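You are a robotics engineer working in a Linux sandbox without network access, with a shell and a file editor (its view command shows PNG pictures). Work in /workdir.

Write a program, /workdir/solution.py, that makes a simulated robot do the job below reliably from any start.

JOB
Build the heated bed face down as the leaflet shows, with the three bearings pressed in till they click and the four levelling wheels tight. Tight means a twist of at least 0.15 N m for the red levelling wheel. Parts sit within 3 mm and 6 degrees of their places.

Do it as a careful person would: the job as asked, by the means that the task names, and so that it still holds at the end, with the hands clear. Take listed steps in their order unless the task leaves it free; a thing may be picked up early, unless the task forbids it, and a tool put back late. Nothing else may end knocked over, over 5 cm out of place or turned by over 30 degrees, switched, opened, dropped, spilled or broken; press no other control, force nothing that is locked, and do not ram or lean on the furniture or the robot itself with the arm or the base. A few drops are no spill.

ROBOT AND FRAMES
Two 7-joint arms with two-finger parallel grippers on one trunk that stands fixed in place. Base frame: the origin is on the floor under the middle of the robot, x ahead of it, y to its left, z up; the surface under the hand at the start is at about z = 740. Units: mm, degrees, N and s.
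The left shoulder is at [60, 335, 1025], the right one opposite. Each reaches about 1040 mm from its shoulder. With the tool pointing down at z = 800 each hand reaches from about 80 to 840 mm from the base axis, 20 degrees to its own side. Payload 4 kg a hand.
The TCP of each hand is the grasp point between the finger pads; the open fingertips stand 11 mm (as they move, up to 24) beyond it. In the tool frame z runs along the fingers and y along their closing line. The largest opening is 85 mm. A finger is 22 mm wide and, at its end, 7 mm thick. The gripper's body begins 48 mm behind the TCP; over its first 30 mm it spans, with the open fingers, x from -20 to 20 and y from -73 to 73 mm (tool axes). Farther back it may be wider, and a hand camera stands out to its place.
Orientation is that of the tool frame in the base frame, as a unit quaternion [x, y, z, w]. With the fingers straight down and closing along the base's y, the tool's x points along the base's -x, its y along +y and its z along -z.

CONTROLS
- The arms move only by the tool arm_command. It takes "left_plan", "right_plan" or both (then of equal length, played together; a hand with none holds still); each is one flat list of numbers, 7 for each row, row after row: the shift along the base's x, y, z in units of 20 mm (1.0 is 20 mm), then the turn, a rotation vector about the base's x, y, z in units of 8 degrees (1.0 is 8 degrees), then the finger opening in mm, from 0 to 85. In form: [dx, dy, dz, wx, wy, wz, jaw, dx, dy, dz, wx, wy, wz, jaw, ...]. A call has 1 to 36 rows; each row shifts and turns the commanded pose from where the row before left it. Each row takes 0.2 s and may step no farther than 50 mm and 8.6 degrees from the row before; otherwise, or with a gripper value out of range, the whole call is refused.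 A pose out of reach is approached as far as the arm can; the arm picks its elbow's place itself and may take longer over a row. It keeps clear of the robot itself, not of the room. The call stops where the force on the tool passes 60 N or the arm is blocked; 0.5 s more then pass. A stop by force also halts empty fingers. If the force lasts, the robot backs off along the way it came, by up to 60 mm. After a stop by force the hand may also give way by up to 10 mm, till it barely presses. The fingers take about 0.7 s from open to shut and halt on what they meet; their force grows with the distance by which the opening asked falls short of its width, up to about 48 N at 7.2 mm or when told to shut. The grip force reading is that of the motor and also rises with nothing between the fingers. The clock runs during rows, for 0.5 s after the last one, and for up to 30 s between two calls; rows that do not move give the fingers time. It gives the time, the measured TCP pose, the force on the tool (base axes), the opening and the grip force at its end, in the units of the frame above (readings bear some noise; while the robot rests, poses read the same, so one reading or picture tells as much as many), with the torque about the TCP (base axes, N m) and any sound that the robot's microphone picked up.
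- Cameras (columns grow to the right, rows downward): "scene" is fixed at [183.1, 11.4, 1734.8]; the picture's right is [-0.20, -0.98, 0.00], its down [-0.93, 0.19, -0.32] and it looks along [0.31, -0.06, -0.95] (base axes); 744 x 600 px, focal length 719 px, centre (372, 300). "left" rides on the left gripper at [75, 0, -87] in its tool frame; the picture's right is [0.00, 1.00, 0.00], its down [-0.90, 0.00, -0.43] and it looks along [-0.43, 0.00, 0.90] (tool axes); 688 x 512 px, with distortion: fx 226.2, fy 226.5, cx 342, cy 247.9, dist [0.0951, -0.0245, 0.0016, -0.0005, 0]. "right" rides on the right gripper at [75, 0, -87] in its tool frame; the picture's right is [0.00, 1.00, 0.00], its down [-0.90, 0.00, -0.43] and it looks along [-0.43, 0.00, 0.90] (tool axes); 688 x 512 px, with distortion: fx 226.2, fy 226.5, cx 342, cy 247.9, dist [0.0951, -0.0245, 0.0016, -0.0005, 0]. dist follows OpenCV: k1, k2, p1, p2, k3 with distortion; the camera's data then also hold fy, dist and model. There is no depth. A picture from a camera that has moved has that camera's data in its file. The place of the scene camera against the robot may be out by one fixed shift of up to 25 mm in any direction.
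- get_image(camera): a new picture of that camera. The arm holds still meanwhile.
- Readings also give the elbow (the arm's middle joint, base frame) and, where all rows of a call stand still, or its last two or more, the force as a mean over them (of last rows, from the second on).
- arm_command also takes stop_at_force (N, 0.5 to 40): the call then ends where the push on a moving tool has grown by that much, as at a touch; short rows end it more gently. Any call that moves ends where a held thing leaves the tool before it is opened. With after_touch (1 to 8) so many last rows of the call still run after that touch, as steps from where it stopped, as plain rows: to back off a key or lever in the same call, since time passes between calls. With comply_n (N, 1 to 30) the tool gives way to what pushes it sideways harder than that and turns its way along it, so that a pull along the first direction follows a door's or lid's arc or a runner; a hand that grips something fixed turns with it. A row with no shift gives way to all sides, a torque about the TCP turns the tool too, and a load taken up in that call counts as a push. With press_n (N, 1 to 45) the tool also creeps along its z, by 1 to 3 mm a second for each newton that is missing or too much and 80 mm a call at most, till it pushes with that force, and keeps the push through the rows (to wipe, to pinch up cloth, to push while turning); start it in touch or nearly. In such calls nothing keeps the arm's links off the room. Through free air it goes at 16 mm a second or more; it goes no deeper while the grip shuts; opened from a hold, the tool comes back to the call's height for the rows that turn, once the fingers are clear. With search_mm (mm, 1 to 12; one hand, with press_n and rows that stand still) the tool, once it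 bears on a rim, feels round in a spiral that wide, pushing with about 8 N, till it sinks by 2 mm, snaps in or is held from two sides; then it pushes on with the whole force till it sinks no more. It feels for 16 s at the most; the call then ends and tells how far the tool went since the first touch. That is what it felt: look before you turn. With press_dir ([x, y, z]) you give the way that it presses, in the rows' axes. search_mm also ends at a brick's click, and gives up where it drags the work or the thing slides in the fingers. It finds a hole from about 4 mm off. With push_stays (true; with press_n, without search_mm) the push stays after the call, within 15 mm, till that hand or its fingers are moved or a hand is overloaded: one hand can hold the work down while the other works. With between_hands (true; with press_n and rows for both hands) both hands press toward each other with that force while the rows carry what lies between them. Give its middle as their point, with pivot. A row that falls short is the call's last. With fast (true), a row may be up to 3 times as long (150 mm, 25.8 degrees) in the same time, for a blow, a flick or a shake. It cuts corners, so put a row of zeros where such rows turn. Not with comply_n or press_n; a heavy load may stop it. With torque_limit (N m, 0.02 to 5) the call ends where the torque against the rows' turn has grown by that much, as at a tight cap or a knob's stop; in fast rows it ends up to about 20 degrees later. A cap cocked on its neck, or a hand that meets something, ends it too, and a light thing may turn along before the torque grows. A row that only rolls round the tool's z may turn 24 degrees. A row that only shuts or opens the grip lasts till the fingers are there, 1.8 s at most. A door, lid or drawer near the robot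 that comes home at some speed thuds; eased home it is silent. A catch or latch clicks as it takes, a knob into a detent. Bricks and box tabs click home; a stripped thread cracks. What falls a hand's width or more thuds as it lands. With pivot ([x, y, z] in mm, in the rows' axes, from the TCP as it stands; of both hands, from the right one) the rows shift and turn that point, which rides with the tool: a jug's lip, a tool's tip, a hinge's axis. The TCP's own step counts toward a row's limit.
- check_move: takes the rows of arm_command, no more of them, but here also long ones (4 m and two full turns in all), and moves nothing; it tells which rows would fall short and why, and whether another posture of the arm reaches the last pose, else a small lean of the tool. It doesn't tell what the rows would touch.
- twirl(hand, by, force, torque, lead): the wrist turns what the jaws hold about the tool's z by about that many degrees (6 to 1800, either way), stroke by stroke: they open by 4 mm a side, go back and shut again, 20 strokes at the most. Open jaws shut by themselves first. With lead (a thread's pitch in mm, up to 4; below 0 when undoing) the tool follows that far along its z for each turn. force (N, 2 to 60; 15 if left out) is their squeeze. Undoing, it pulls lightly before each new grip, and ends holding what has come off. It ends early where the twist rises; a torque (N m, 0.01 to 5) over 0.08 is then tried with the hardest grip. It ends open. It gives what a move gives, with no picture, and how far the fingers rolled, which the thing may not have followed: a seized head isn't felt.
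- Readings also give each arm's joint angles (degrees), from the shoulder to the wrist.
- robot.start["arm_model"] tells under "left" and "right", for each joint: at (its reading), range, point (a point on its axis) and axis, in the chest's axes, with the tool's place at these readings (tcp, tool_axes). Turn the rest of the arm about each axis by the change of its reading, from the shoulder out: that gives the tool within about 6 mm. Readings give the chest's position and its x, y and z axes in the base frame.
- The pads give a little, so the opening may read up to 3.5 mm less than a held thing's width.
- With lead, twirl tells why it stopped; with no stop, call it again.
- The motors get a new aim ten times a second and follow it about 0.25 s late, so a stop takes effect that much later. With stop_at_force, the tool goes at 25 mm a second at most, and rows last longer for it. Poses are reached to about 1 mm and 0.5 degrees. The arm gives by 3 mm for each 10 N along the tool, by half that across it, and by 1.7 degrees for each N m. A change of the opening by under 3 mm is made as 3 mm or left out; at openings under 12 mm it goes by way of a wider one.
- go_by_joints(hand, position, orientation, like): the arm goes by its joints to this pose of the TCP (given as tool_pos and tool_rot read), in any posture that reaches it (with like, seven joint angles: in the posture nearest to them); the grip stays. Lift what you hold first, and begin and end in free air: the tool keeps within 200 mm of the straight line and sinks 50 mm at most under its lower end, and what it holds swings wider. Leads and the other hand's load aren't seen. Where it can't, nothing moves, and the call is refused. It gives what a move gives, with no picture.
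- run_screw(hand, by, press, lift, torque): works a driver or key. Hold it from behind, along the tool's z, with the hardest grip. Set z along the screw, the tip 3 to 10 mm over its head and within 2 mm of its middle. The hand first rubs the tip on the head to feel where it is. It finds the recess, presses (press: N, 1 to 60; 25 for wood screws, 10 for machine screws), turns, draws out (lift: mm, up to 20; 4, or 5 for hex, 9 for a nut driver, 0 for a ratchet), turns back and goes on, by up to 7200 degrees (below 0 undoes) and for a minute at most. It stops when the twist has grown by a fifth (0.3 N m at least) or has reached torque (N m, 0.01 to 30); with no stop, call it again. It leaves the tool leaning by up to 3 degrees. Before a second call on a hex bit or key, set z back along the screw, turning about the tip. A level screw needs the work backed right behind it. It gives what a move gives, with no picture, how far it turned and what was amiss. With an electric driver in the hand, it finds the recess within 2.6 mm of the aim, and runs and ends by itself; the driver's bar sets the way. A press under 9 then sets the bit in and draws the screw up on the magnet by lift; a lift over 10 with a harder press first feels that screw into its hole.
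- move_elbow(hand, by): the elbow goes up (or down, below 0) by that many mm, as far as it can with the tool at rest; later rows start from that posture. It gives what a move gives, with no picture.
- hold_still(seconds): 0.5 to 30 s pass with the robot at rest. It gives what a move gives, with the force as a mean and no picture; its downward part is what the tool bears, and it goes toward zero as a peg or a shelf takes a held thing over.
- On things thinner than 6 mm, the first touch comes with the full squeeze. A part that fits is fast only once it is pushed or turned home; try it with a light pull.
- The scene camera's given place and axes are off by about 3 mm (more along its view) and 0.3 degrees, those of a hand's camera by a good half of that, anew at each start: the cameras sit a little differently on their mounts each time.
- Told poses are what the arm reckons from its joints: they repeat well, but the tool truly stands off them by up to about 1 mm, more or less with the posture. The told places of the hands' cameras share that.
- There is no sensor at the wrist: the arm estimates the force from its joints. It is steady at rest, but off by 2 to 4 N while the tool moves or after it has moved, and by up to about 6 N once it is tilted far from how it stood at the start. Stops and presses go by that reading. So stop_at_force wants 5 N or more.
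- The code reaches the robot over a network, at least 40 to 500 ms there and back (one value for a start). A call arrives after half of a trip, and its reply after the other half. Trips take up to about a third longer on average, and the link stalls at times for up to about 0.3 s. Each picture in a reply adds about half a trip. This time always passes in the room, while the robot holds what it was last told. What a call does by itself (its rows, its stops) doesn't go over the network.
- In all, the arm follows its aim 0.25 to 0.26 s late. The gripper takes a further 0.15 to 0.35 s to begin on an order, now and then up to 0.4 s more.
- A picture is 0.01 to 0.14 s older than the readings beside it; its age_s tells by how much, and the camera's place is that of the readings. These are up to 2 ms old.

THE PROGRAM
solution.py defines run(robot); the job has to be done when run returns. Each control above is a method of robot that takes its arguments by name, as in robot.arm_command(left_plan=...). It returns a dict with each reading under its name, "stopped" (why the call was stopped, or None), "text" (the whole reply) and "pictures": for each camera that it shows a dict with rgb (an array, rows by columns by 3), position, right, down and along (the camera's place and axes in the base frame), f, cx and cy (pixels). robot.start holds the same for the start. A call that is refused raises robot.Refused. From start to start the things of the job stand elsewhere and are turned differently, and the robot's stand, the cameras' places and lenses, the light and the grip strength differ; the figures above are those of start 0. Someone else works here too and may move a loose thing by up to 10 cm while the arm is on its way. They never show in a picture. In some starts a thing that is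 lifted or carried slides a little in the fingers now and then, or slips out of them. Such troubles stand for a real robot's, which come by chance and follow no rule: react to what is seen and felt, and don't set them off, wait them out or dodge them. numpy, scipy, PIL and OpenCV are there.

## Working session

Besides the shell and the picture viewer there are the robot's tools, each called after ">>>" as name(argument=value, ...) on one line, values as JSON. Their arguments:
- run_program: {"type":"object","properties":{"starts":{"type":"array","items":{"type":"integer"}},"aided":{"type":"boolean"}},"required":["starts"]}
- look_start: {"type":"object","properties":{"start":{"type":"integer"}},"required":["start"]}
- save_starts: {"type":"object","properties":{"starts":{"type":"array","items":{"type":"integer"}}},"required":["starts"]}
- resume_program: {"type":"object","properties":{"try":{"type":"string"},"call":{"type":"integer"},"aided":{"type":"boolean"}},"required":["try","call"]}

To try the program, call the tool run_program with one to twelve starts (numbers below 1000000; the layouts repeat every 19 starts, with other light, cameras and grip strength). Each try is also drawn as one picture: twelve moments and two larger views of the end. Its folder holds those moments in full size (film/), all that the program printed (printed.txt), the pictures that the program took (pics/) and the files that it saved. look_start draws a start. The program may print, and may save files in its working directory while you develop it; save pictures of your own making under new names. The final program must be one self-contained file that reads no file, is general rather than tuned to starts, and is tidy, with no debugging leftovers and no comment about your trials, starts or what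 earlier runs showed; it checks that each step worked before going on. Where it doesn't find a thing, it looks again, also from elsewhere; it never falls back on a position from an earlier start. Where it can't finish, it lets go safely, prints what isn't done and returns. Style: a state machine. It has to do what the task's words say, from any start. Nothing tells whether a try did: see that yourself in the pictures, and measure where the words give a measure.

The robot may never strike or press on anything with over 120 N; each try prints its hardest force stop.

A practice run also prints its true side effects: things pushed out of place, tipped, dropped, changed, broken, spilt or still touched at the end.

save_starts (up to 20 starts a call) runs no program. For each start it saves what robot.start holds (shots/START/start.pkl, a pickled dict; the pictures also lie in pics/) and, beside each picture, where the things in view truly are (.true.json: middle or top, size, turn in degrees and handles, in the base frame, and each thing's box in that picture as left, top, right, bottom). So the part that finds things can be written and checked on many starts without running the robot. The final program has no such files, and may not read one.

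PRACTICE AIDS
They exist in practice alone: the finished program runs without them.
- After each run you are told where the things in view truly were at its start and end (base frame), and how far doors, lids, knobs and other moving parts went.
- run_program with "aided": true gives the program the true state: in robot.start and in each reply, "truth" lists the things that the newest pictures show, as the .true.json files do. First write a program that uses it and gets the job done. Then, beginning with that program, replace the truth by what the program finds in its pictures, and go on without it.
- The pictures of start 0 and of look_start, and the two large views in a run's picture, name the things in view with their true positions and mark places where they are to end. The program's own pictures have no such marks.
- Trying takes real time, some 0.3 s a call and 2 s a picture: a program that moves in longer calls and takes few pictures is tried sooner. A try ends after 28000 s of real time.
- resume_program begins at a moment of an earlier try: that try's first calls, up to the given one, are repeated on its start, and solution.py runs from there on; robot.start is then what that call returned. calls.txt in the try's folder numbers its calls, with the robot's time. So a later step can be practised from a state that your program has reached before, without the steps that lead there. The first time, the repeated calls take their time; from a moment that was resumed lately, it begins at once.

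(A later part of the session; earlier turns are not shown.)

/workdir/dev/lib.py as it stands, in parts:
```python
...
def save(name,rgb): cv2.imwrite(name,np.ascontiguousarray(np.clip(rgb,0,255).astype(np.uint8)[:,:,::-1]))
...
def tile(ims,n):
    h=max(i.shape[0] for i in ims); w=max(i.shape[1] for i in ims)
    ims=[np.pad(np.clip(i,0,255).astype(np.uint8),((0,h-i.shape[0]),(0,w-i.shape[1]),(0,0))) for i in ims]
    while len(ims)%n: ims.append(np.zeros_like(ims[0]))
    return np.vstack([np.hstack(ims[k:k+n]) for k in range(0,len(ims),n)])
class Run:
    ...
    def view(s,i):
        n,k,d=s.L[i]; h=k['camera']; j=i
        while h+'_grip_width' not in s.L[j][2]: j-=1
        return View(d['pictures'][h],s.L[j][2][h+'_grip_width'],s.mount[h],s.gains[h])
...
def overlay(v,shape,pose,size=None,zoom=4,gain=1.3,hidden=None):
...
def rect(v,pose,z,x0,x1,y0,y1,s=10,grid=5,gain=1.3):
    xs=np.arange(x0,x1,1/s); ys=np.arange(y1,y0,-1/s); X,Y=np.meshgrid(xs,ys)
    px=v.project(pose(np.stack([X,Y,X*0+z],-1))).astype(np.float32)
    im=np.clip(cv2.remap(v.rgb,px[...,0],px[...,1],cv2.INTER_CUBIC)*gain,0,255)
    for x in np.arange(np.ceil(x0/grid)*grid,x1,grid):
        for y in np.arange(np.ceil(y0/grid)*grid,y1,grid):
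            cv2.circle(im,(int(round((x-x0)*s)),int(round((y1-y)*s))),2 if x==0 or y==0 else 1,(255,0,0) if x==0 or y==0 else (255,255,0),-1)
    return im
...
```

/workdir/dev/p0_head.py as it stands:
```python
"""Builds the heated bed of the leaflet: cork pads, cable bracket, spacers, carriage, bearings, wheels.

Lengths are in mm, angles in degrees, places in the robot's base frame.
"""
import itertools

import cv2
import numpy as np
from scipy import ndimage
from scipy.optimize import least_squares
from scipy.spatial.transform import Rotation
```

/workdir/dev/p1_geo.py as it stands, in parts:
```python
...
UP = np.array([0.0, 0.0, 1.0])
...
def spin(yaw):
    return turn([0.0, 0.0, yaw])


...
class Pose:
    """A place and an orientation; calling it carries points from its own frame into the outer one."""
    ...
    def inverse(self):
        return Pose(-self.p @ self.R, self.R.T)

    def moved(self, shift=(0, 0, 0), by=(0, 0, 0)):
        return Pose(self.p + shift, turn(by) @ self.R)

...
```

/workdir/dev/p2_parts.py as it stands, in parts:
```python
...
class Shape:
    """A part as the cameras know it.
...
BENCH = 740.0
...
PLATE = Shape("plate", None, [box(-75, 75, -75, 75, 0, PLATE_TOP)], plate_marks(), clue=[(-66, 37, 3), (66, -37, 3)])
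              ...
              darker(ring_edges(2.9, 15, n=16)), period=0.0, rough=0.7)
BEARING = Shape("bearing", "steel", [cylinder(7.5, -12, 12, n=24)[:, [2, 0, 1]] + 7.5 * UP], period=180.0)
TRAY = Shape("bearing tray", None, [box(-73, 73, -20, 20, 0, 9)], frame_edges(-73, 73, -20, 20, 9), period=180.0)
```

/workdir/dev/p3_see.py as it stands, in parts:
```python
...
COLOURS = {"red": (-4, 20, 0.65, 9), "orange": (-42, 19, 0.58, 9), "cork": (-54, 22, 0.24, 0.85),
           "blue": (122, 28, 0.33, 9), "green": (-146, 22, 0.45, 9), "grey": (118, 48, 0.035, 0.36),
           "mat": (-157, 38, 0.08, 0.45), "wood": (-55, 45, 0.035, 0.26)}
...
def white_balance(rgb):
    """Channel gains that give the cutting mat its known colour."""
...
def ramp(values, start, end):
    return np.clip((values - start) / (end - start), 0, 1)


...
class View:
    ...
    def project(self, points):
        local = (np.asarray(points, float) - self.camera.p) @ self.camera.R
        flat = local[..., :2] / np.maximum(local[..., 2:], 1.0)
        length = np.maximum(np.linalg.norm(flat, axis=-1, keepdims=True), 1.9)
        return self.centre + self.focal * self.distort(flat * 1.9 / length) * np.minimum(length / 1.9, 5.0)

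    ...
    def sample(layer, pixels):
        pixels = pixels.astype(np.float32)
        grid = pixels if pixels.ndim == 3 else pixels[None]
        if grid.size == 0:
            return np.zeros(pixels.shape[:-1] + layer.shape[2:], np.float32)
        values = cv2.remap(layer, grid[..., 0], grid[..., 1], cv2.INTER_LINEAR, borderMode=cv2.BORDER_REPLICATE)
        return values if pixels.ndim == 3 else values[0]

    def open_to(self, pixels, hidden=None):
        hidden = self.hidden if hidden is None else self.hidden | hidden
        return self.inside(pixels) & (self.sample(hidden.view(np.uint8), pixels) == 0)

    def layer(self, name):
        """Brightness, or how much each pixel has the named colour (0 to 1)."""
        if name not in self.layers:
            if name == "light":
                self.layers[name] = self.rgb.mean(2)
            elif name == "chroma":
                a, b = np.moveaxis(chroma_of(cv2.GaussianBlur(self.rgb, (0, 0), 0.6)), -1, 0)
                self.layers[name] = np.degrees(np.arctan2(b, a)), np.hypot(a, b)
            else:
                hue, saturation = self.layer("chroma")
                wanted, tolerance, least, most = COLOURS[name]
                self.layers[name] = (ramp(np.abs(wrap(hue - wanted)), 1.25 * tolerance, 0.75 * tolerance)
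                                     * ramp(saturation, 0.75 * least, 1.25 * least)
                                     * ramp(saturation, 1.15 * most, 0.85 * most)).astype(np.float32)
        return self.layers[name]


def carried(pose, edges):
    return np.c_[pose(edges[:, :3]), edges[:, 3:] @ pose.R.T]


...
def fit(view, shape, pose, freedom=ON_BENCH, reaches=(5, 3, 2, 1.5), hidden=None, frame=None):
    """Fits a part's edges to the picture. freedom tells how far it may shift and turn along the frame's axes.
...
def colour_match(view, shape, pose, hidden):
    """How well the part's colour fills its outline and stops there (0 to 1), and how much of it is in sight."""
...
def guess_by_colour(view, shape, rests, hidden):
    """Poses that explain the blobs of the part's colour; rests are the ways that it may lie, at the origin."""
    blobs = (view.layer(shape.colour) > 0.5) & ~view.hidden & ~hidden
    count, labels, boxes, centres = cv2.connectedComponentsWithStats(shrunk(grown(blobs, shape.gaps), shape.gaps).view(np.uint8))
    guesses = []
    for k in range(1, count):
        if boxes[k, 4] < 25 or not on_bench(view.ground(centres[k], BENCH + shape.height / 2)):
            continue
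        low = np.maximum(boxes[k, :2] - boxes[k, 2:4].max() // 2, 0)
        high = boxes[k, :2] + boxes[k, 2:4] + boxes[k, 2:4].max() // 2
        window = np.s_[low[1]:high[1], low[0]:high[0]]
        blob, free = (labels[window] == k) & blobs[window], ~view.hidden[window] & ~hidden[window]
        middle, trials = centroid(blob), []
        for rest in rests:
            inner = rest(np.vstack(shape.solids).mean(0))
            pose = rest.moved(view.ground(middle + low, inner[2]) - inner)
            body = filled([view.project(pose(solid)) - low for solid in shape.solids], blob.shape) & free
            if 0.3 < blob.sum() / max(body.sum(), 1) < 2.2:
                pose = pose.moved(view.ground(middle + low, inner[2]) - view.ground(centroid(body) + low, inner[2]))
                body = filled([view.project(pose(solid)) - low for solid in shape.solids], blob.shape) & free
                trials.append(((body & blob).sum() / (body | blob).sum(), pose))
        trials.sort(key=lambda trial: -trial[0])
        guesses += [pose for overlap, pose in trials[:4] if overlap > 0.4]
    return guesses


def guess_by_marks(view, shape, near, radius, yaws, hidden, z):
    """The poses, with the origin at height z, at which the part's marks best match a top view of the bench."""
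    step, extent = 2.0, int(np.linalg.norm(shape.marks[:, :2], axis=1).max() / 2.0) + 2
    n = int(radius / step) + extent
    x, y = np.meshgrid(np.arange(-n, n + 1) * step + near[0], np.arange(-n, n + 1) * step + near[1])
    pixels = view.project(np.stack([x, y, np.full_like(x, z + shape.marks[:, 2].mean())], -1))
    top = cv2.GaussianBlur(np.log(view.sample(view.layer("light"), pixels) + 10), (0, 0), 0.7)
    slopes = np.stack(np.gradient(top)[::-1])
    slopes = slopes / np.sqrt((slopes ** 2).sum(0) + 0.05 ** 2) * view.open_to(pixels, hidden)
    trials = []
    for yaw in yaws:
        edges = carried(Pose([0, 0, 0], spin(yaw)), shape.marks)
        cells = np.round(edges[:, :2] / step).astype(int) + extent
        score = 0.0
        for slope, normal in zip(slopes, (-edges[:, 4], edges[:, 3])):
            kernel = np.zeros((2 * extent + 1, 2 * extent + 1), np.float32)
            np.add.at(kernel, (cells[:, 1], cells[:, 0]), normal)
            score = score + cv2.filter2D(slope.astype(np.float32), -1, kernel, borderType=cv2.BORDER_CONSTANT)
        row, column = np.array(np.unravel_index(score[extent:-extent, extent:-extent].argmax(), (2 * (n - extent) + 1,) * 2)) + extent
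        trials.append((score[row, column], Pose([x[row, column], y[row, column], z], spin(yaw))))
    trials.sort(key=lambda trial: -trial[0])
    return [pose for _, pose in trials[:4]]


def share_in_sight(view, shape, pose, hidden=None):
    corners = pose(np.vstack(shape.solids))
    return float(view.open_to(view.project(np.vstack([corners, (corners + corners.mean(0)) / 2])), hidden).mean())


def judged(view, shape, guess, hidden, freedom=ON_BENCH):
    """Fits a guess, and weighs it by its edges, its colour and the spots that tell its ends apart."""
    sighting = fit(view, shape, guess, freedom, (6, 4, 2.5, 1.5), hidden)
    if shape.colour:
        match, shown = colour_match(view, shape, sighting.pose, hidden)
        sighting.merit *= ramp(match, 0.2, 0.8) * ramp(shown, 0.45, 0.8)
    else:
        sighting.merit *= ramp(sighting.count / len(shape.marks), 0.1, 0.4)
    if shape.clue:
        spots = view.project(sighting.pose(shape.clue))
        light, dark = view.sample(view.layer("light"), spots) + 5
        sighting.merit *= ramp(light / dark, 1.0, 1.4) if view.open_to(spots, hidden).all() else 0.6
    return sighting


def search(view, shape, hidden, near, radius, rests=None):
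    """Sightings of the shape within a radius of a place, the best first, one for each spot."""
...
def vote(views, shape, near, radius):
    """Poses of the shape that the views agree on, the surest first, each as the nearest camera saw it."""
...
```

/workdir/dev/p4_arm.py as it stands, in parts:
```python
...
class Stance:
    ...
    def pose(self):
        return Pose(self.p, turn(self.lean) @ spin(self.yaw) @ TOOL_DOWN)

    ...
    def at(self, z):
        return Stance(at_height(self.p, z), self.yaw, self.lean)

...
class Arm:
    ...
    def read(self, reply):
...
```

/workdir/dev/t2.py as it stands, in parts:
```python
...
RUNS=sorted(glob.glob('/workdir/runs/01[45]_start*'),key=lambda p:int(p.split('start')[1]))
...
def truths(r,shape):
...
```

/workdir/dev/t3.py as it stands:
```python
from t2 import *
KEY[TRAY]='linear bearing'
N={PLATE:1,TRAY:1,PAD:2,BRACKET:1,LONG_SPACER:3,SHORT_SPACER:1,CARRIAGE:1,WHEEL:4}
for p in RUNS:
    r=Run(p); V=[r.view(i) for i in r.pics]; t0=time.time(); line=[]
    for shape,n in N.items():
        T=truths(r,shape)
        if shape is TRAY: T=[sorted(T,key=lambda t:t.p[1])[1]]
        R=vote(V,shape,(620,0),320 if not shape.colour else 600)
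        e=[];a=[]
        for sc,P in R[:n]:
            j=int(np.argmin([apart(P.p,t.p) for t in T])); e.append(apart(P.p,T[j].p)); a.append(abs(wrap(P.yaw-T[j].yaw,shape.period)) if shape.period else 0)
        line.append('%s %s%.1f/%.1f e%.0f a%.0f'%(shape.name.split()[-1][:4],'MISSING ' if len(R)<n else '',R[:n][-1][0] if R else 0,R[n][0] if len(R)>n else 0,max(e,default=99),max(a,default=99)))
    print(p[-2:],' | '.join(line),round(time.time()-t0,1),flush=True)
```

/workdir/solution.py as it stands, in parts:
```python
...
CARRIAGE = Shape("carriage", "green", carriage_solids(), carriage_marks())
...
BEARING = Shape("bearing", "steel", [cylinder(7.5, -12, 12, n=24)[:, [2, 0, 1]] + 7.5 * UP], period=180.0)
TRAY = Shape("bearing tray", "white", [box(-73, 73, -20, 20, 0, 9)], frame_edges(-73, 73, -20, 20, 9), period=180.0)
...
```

```bash
cd /workdir/dev; python3 - <<'E'
from t2 import *
ims=[]
for s in (22,30,31,36):
    p=[p for p in RUNS if p.endswith(str(s))][0]; r=Run(p); V=[r.view(i) for i in r.pics]
    R=vote(V,TRAY,(620,0),320); print(s,[(round(sc,1),P.p[:2].round().tolist(),round(P.yaw)) for sc,P in R])
for s in (31,27):
    p=[p for p in RUNS if p.endswith(str(s))][0]; r=Run(p); V=[r.view(i) for i in r.pics]; T=truths(r,CARRIAGE)[0]
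    for v in V:
        f=judged(v,CARRIAGE,T,v.hidden); print(s,f.support,f.merit,colour_match(v,CARRIAGE,f.pose,v.hidden),[ (round(x.merit,2),round(x.support,2)) for x in search(v,CARRIAGE,v.hidden,(620,0),600)])
        ims.append(overlay(v,CARRIAGE,f.pose,zoom=450,gain=1.1))
save('/workdir/tmp/a.png',tile(ims,4))
E
```

```text
22 [(np.float64(1.2), [758.0, 43.0], 90), (np.float64(1.0), [448.0, 241.0], 89), (np.float64(0.8), [478.0, -310.0], 0), (np.float64(0.8), [357.0, -137.0], 90), (np.float64(0.6), [800.0, -57.0], 25), (np.float64(0.5), [538.0, -310.0], 0), (np.float64(0.5), [940.0, 149.0], 158)]
30 [(np.float64(1.7), [548.0, -306.0], 0), (np.float64(1.0), [469.0, 243.0], 92), (np.float64(0.8), [468.0, 274.0], 92), (np.float64(0.4), [356.0, -29.0], 90)]
31 [(np.float64(1.7), [355.0, 91.0], 90), (np.float64(1.2), [753.0, -33.0], 90), (np.float64(1.0), [411.0, 284.0], 77), (np.float64(0.6), [886.0, -320.0], 0), (np.float64(0.6), [554.0, -300.0], 90), (np.float64(0.4), [621.0, -209.0], 0), (np.float64(0.4), [850.0, -52.0], 19)]
36 [(np.float64(2.3), [759.0, -116.0], 90), (np.float64(2.0), [497.0, 253.0], 114), (np.float64(0.8), [358.0, 274.0], 90), (np.float64(0.8), [454.0, -305.0], 0), (np.float64(0.7), [860.0, -59.0], 15), (np.float64(0.4), [356.0, -12.0], 90), (np.float64(0.4), [760.0, 81.0], 90)]
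31 0.0 0.0 (0.0, 0.0) []
31 0.8791946308724832 0.7714644293123709 (0.7264803051948547, 1.0) [(np.float64(0.77), 0.88)]
31 0.0 0.0 (0.0, 0.0) []
31 0.7962085308056872 0.3086049647127847 (0.4325558841228485, 1.0) []
27 0.676056338028169 0.0 (0.8025680780410767, 0.09460243760882182) []
27 0.8598382749326146 0.4502488129562519 (0.8565001487731934, 0.6332752613240418) [(np.float64(0.45), 0.86)]
27 0.0 0.0 (0.0, 0.0) []
27 0.7723735408560312 0.5152992899547755 (0.6002979874610901, 1.0) [(np.float64(0.52), 0.77)]
```

View /workdir/tmp/a.png

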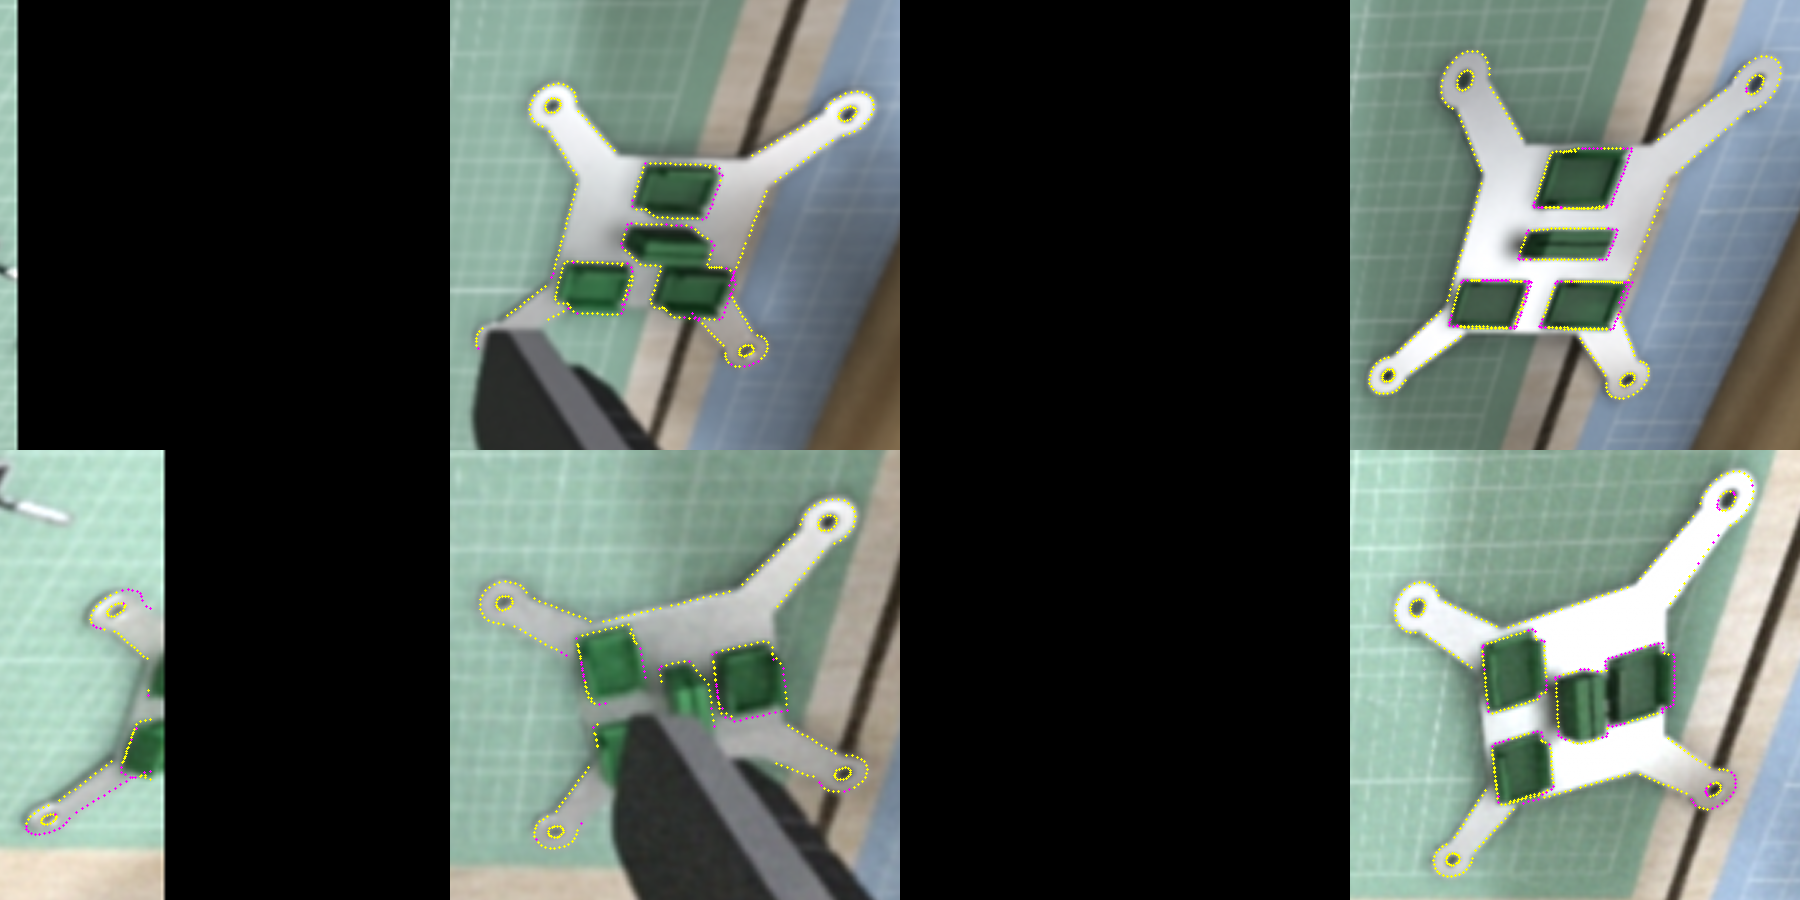

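```bash
cd /workdir/dev; python3 - <<'E'
s=open('p3_see.py').read()
s=s.replace('''            else:
                hue, saturation = self.layer("chroma")''','''            elif name == "not mat":
                self.layers[name] = 1 - self.layer("mat")
            else:
                hue, saturation = self.layer("chroma")''')
s=s.replace('"green": (-146, 22, 0.45, 9)','"green": (-146, 22, 0.38, 9)')
s=s.replace('''    if shape.colour:
        rests = rests or [Pose([0, 0, BENCH], spin(yaw)) for yaw in np.arange(0, max(shape.period, 1), 7.5)]
        guesses = guess_by_colour(view, shape, rests, hidden)
    else:
        guesses = guess_by_marks(view, shape, near, radius, np.arange(0, 180, 3.0), hidden, BENCH)
        guesses += [pose.moved(by=180 * UP) for pose in guesses if shape.period > 180]
''','''    guesses = []
    if shape in (PLATE, CARRIAGE, TRAY):
        guesses += guess_by_marks(view, shape, near, min(radius, 400), np.arange(0, 180, 3.0), hidden, BENCH)
        guesses += [pose.moved(by=180 * UP) for pose in guesses if shape.period > 180]
    if shape.colour:
        rests = rests or [Pose([0, 0, BENCH], spin(yaw)) for yaw in np.arange(0, max(shape.period, 1), 7.5)]
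        guesses += guess_by_colour(view, shape, rests, hidden)
''')
s=s.replace('ramp(match, 0.2, 0.8)','ramp(match, 0.2, 0.7)')
open('p3_see.py','w').write(s)
s=open('p2_parts.py').read()
s=s.replace('Shape("bearing tray", None,','Shape("bearing tray", "not mat",').replace('Shape("bearing", "steel",','Shape("bearing", "not mat",')
open('p2_parts.py','w').write(s)
E
python3 - <<'E'
from t2 import *
ims=[]
for s in (22,30,31,36,27,25):
    p=[p for p in RUNS if p.endswith(str(s))][0]; r=Run(p); v=r.view(r.pics[1])
    ims+= [v.rgb[:330],np.dstack([v.layer('not mat'),v.layer('green'),v.layer('grey')])[:330]*255]
save('/workdir/tmp/a.png',cv2.resize(tile(ims,4),None,fx=.7,fy=.7,interpolation=cv2.INTER_AREA))
E
sed -i 's/320 if not shape.colour else 600/600/' t3.py; python3 t3.py
```

```text
19 plat 3.4/0.0 e3 a0 | tray 1.9/1.3 e1 a0 | pad 2.6/0.0 e1 a1 | brac 3.6/0.0 e2 a0 | spac 0.9/0.0 e2 a0 | spac 1.4/0.0 e2 a0 | carr 2.5/0.0 e2 a0 | whee 0.9/0.0 e2 a0 25.9
20 plat 2.7/0.0 e2 a0 | tray 2.0/1.6 e472 a33 | pad 2.5/0.0 e1 a1 | brac 2.3/0.0 e1 a1 | spac 1.0/0.0 e1 a0 | spac 1.3/0.0 e1 a0 | carr 3.2/0.0 e1 a1 | whee 0.9/0.0 e2 a0 28.6
21 plat 3.5/0.0 e2 a0 | tray 3.4/1.4 e4 a0 | pad 2.8/0.0 e2 a1 | brac 1.8/0.0 e2 a1 | spac 1.0/0.0 e3 a0 | spac 1.5/0.0 e1 a0 | carr 3.3/0.0 e1 a0 | whee 1.0/0.0 e2 a0 32.2
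22 plat 2.8/0.0 e2 a0 | tray 1.0/0.0 e1 a0 | pad 3.7/0.0 e6 a0 | brac 1.6/0.0 e2 a0 | spac 2.0/0.0 e4 a0 | spac 1.7/0.0 e3 a0 | carr 2.0/0.0 e2 a0 | whee 1.9/0.0 e6 a0 28.4
23 plat 3.4/0.0 e1 a0 | tray 1.5/0.7 e3 a0 | pad 1.9/0.0 e2 a0 | brac 3.5/0.0 e1 a0 | spac 0.9/0.0 e2 a0 | spac 3.3/0.5 e2 a0 | carr 3.3/0.0 e1 a0 | whee 1.0/0.0 e3 a0 27.7
24 plat 3.5/0.0 e3 a0 | tray 3.1/0.0 e3 a0 | pad 1.3/0.0 e5 a0 | brac 2.8/0.0 e4 a1 | spac 3.9/0.0 e3 a0 | spac 1.8/0.0 e3 a0 | carr 3.2/0.0 e2 a0 | whee 1.0/0.0 e4 a0 27.1
25 plat 3.4/0.0 e2 a0 | tray 1.4/0.0 e0 a0 | pad 2.9/0.0 e2 a1 | brac 0.9/0.0 e1 a2 | spac 1.0/0.0 e3 a0 | spac 1.4/0.0 e1 a0 | carr 3.3/0.0 e1 a0 | whee 1.8/0.0 e4 a0 24.6
26 plat 3.9/0.0 e1 a0 | tray 0.9/0.0 e1 a0 | pad 2.9/0.0 e2 a1 | brac 2.4/0.0 e1 a0 | spac 1.9/0.0 e2 a0 | spac 3.2/0.0 e2 a0 | carr 2.6/0.0 e1 a0 | whee 1.0/0.0 e1 a0 23.2
27 plat 3.8/0.0 e1 a0 | tray 2.0/1.5 e338 a84 | pad 1.8/0.0 e2 a0 | brac 2.5/0.0 e1 a0 | spac 2.8/0.0 e4 a0 | spac 0.8/0.4 e1 a0 | carr 1.3/0.0 e2 a0 | whee 1.9/0.0 e3 a0 24.6
28 plat 3.8/0.0 e2 a0 | tray 2.0/1.0 e1 a1 | pad 2.9/0.0 e2 a0 | brac 1.0/0.0 e1 a0 | spac 1.0/0.0 e2 a0 | spac 1.6/0.0 e2 a0 | carr 2.5/0.0 e1 a0 | whee 1.8/0.0 e3 a0 24.2
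29 plat 3.8/0.0 e1 a0 | tray 1.0/0.9 e2 a0 | pad 2.6/0.0 e2 a0 | brac 2.3/0.0 e2 a0 | spac 2.0/0.0 e2 a0 | spac 2.7/0.0 e2 a0 | carr 2.5/0.0 e1 a0 | whee 1.9/0.0 e2 a0 26.3
30 plat 3.8/0.0 e2 a0 | tray 1.3/1.0 e391 a25 | pad 2.7/0.0 e1 a0 | brac 1.0/0.0 e2 a0 | spac 0.9/0.0 e2 a0 | spac 1.5/0.0 e3 a0 | carr 2.5/0.0 e2 a0 | whee 1.0/0.0 e2 a0 29.3
31 plat 3.8/0.0 e3 a1 | tray 1.0/1.0 e409 a15 | pad 1.9/0.0 e2 a0 | brac 3.7/0.0 e2 a1 | spac 2.0/0.0 e2 a0 | spac 1.4/0.4 e1 a0 | carr 0.5/0.0 e1 a0 | whee 1.8/0.0 e2 a0 27.0
32 plat 3.4/0.0 e4 a0 | tray 1.8/0.0 e3 a0 | pad 3.8/0.4 e4 a0 | brac 0.9/0.0 e2 a0 | spac 2.0/0.0 e6 a0 | spac 0.8/0.0 e4 a0 | carr 2.4/0.0 e3 a0 | whee 1.9/0.0 e7 a0 26.7
33 plat 3.1/0.0 e3 a0 | tray 2.4/0.0 e3 a0 | pad 1.6/0.0 e4 a1 | brac 1.7/0.0 e3 a0 | spac 2.9/0.0 e3 a0 | spac 3.1/0.0 e3 a0 | carr 3.1/0.0 e2 a0 | whee 1.0/0.0 e3 a0 27.6
34 plat 3.8/0.0 e2 a0 | tray 1.0/0.0 e3 a0 | pad 2.3/0.0 e3 a0 | brac 1.7/0.0 e2 a0 | spac 2.0/0.0 e3 a0 | spac 0.9/0.0 e2 a0 | carr 1.8/0.0 e1 a0 | whee 1.0/0.0 e2 a0 26.3
35 plat 3.4/0.0 e1 a0 | tray 2.7/0.0 e3 a0 | pad 1.9/0.0 e1 a0 | brac 0.9/0.0 e1 a0 | spac 2.0/0.0 e4 a0 | spac 1.7/0.0 e0 a0 | carr 3.5/0.0 e2 a0 | whee 1.0/0.0 e2 a0 28.2
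36 plat 3.3/0.0 e2 a1 | tray 1.9/1.9 e1 a1 | pad 2.7/0.0 e4 a1 | brac 1.7/0.0 e2 a0 | spac 0.9/0.0 e5 a0 | spac 0.8/0.0 e1 a0 | carr 2.4/0.0 e1 a0 | whee 1.8/0.0 e3 a0 26.9
37 plat 3.8/0.0 e3 a0 | tray 1.8/1.8 e379 a88 | pad 2.8/0.4 e2 a0 | brac 0.9/0.0 e2 a0 | spac 1.0/0.0 e3 a0 | spac 3.2/0.0 e2 a0 | carr 2.4/0.0 e1 a0 | whee 1.9/0.0 e3 a0 28.0
```

View /workdir/tmp/a.png

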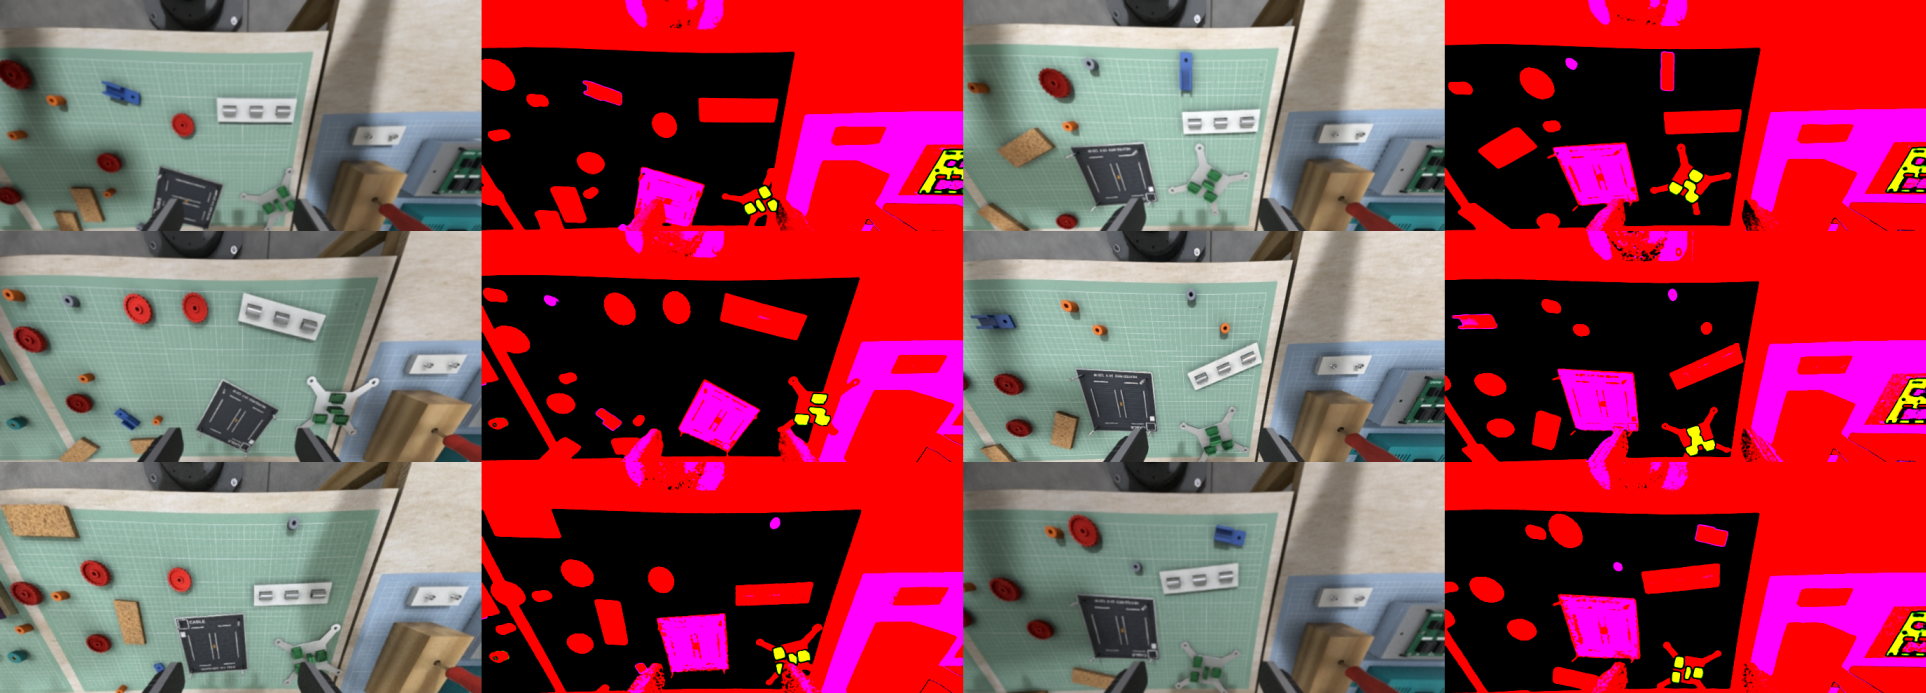

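```bash
cd /workdir/dev; python3 - <<'E'
s=open('p3_see.py').read()
s=s.replace('''            elif name == "not mat":
                self.layers[name] = 1 - self.layer("mat")''','''            elif name == "pale":
                self.layers[name] = (1 - self.layer("mat")) * ramp(self.layer("chroma")[1], 0.24, 0.14)''')
a=s.index('    step, extent = 2.0'); b=s.index('def share_in_sight')
s=s[:a]+'''    step = 2.0
    n = fft.next_fast_len(int(2 * (radius + np.linalg.norm(shape.marks[:, :2], axis=1).max()) / step) + 4)
    x, y = np.meshgrid((np.arange(n) - n / 2) * step + near[0], (np.arange(n) - n / 2) * step + near[1])
    pixels = view.project(np.stack([x, y, np.full_like(x, z + shape.marks[:, 2].mean())], -1))
    down, across = np.gradient(cv2.GaussianBlur(np.log(view.sample(view.layer("light"), pixels) + 10), (0, 0), 0.7))
    slopes = (across + 1j * down) / np.sqrt(across ** 2 + down ** 2 + 0.05 ** 2) * view.open_to(pixels, hidden)
    spectrum, allowed = fft.fft2(slopes.astype(np.complex64)), np.maximum(abs(x - near[0]), abs(y - near[1])) <= radius
    trials = []
    for yaw in yaws:
        edges = carried(Pose([0, 0, 0], spin(yaw)), shape.marks)
        cells = np.round(edges[:, :2] / step).astype(int) % n
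        kernel = np.zeros((n, n), np.complex64)
        np.add.at(kernel, (cells[:, 1], cells[:, 0]), -edges[:, 4] + 1j * edges[:, 3])
        scores = fft.ifft2(spectrum * fft.fft2(kernel).conj()).real * allowed
        best = scores.argmax()
        trials.append((scores.flat[best], Pose([x.flat[best], y.flat[best], z], spin(yaw))))
    trials.sort(key=lambda trial: -trial[0])
    return [pose for _, pose in trials[:4]]


'''+s[b:]
open('p3_see.py','w').write(s)
s=open('p2_parts.py').read()
s=s.replace('"not mat"','"pale"')
open('p2_parts.py','w').write(s)
s=open('p0_head.py').read()
s=s.replace('from scipy import ndimage','from scipy import fft, ndimage')
open('p0_head.py','w').write(s)
E
python3 t3.py
```

```text
19 plat 3.4/0.0 e3 a0 | tray 1.9/0.0 e1 a0 | pad 2.6/0.0 e1 a1 | brac 3.6/0.0 e2 a0 | spac 0.9/0.0 e2 a0 | spac 1.4/0.0 e2 a0 | carr 2.5/0.0 e2 a0 | whee 0.9/0.0 e2 a0 6.8
20 plat 2.7/0.0 e2 a0 | tray 1.6/0.0 e1 a0 | pad 2.5/0.0 e1 a1 | brac 2.3/0.0 e1 a1 | spac 1.0/0.0 e1 a0 | spac 1.3/0.0 e1 a0 | carr 3.2/0.0 e1 a1 | whee 0.9/0.0 e2 a0 7.1
21 plat 3.5/0.0 e2 a0 | tray 3.4/0.0 e4 a0 | pad 2.8/0.0 e2 a1 | brac 1.8/0.0 e2 a1 | spac 1.0/0.0 e3 a0 | spac 1.5/0.0 e1 a0 | carr 3.3/0.0 e1 a0 | whee 1.0/0.0 e2 a0 7.1
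22 plat 2.8/0.0 e2 a0 | tray 1.0/0.0 e1 a0 | pad 3.7/0.0 e6 a0 | brac 1.6/0.0 e2 a0 | spac 2.0/0.0 e4 a0 | spac 1.7/0.0 e3 a0 | carr 2.0/0.0 e2 a0 | whee 1.9/0.0 e6 a0 6.7
23 plat 3.4/0.0 e1 a0 | tray 1.5/0.0 e3 a0 | pad 1.9/0.0 e2 a0 | brac 3.5/0.0 e1 a0 | spac 0.9/0.0 e2 a0 | spac 3.3/0.5 e2 a0 | carr 3.3/0.0 e1 a0 | whee 1.0/0.0 e3 a0 7.3
24 plat 3.5/0.0 e3 a0 | tray 3.1/0.0 e3 a0 | pad 1.3/0.0 e5 a0 | brac 2.8/0.0 e4 a1 | spac 3.9/0.0 e3 a0 | spac 1.8/0.0 e3 a0 | carr 3.2/0.0 e2 a0 | whee 1.0/0.0 e4 a0 7.5
25 plat 3.4/0.0 e2 a0 | tray 1.4/0.0 e0 a0 | pad 2.9/0.0 e2 a1 | brac 0.9/0.0 e1 a2 | spac 1.0/0.0 e3 a0 | spac 1.4/0.0 e1 a0 | carr 3.3/0.0 e1 a0 | whee 1.8/0.0 e4 a0 6.6
26 plat 3.9/0.0 e1 a0 | tray 0.9/0.0 e1 a0 | pad 2.9/0.0 e2 a1 | brac 2.4/0.0 e1 a0 | spac 1.9/0.0 e2 a0 | spac 3.2/0.0 e2 a0 | carr 2.6/0.0 e1 a0 | whee 1.0/0.0 e1 a0 6.5
27 plat 3.8/0.0 e1 a0 | tray 1.5/0.0 e1 a1 | pad 1.8/0.0 e2 a0 | brac 2.5/0.0 e1 a0 | spac 2.8/0.0 e4 a0 | spac 0.8/0.4 e1 a0 | carr 1.3/0.0 e2 a0 | whee 1.9/0.0 e3 a0 6.4
28 plat 3.8/0.0 e2 a0 | tray 2.0/0.0 e1 a1 | pad 2.9/0.0 e2 a0 | brac 1.0/0.0 e1 a0 | spac 1.0/0.0 e2 a0 | spac 1.6/0.0 e2 a0 | carr 2.5/0.0 e1 a0 | whee 1.8/0.0 e3 a0 6.5
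29 plat 3.8/0.0 e1 a0 | tray 1.0/0.0 e2 a0 | pad 2.6/0.0 e2 a0 | brac 2.3/0.0 e2 a0 | spac 2.0/0.0 e2 a0 | spac 2.7/0.0 e2 a0 | carr 2.5/0.0 e1 a0 | whee 1.9/0.0 e2 a0 7.2
30 plat 3.8/0.0 e2 a0 | tray 1.0/0.0 e3 a0 | pad 2.7/0.0 e1 a0 | brac 1.0/0.0 e2 a0 | spac 0.9/0.0 e2 a0 | spac 1.5/0.0 e3 a0 | carr 2.5/0.0 e2 a0 | whee 1.0/0.0 e2 a0 6.9
31 plat 3.8/0.0 e3 a1 | tray 1.0/0.0 e4 a0 | pad 1.9/0.0 e2 a0 | brac 3.7/0.0 e2 a1 | spac 2.0/0.0 e2 a0 | spac 1.4/0.4 e1 a0 | carr 0.5/0.0 e1 a0 | whee 1.8/0.0 e2 a0 7.0
32 plat 3.4/0.0 e4 a0 | tray 1.8/0.0 e3 a0 | pad 3.8/0.4 e4 a0 | brac 0.9/0.0 e2 a0 | spac 2.0/0.0 e6 a0 | spac 0.8/0.0 e4 a0 | carr 2.4/0.0 e3 a0 | whee 1.9/0.0 e7 a0 6.8
33 plat 3.1/0.0 e3 a0 | tray 2.4/0.0 e3 a0 | pad 1.6/0.0 e4 a1 | brac 1.7/0.0 e3 a0 | spac 2.9/0.0 e3 a0 | spac 3.1/0.0 e3 a0 | carr 3.1/0.0 e2 a0 | whee 1.0/0.0 e3 a0 8.8
34 plat 3.8/0.0 e2 a0 | tray 1.0/0.0 e3 a0 | pad 2.3/0.0 e3 a0 | brac 1.7/0.0 e2 a0 | spac 2.0/0.0 e3 a0 | spac 0.9/0.0 e2 a0 | carr 1.8/0.0 e1 a0 | whee 1.0/0.0 e2 a0 8.4
35 plat 3.4/0.0 e1 a0 | tray 2.7/0.0 e3 a0 | pad 1.9/0.0 e1 a0 | brac 0.9/0.0 e1 a0 | spac 2.0/0.0 e4 a0 | spac 1.7/0.0 e0 a0 | carr 3.5/0.0 e2 a0 | whee 1.0/0.0 e2 a0 9.3
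36 plat 3.3/0.0 e2 a1 | tray 1.9/0.0 e1 a1 | pad 2.7/0.0 e4 a1 | brac 1.7/0.0 e2 a0 | spac 0.9/0.0 e5 a0 | spac 0.8/0.0 e1 a0 | carr 2.4/0.0 e1 a0 | whee 1.8/0.0 e3 a0 8.5
37 plat 3.8/0.0 e3 a0 | tray 1.8/0.0 e3 a0 | pad 2.8/0.4 e2 a0 | brac 0.9/0.0 e2 a0 | spac 1.0/0.0 e3 a0 | spac 3.2/0.0 e2 a0 | carr 2.4/0.0 e1 a0 | whee 1.9/0.0 e3 a0 8.0
```

```bash
cd /workdir/dev; python3 - <<'E'
from lib import *
r=Run('/workdir/runs/009_start17'); r.mount={'left':np.array([-0.72,1.1,-0.7,0.04,-0.16,-0.01]),'right':np.array([-0.96,0.63,3.1,-0.24,-0.09,0.11])}
r.gains={h:white_balance(Run('/workdir/runs/008_start17').L[0][2]['pictures'][h]['rgb']) for h in ('left','right')}
ims=[]
T=Pose([496.05,251.07,740],spin(-66.65))
for k,(i0,i1,i2) in enumerate(((2,5,7),(30,33,35),(47,50,52))):
    v=r.view(i0); f=judged(v,TRAY,T,v.hidden); print('tray',f.pose.p,f.pose.yaw,f.support,f.merit)
    B=f.pose*Pose([(-50,0,50)[k],0,4.5]); ims.append(rect(v,B,4.5,-20,20,-20,20,s=8,grid=1000,gain=1))
    v=r.view(i1); held=v.tool.inverse()*B; v=r.view(i2)
    g=fit(v,BEARING,v.tool*held,freedom=(2,0.01,0.01,0.01,0.01,0.01),frame=v.tool.R); print(held.p,(v.tool.inverse()*g.pose).p,g.support,g.count)
    ims.append(overlay(v,BEARING,g.pose,zoom=320,gain=1))
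save('/workdir/tmp/a.png',tile(ims,6))
E
```

```text
tray [496.4  251.02 740.  ] -66.58687855797947 0.9966666666666667 0.9966666666666667
[ 0.35 -0.17 29.87] [-1.38 -0.17 29.87] 0.34 17Traceback (most recent call last):
  File "<stdin>", line 11, in <module>
  File "/workdir/dev/lib.py", line 37, in overlay
    allp=v.project(pose(np.vstack([e[:,:3] for e,_ in E]))); c=(allp.min(0)+allp.max(0))/2
                        ~~~~~~~~~^^^^^^^^^^^^^^^^^^^^^^^^
    return _nx.concatenate(arrs, 0, dtype=dtype, casting=casting)
           ~~~~~~~~~~~~~~~^^^^^^^^^^^^^^^^^^^^^^^^^^^^^^^^^^^^^^^
ValueError: need at least one array to concatenate
```

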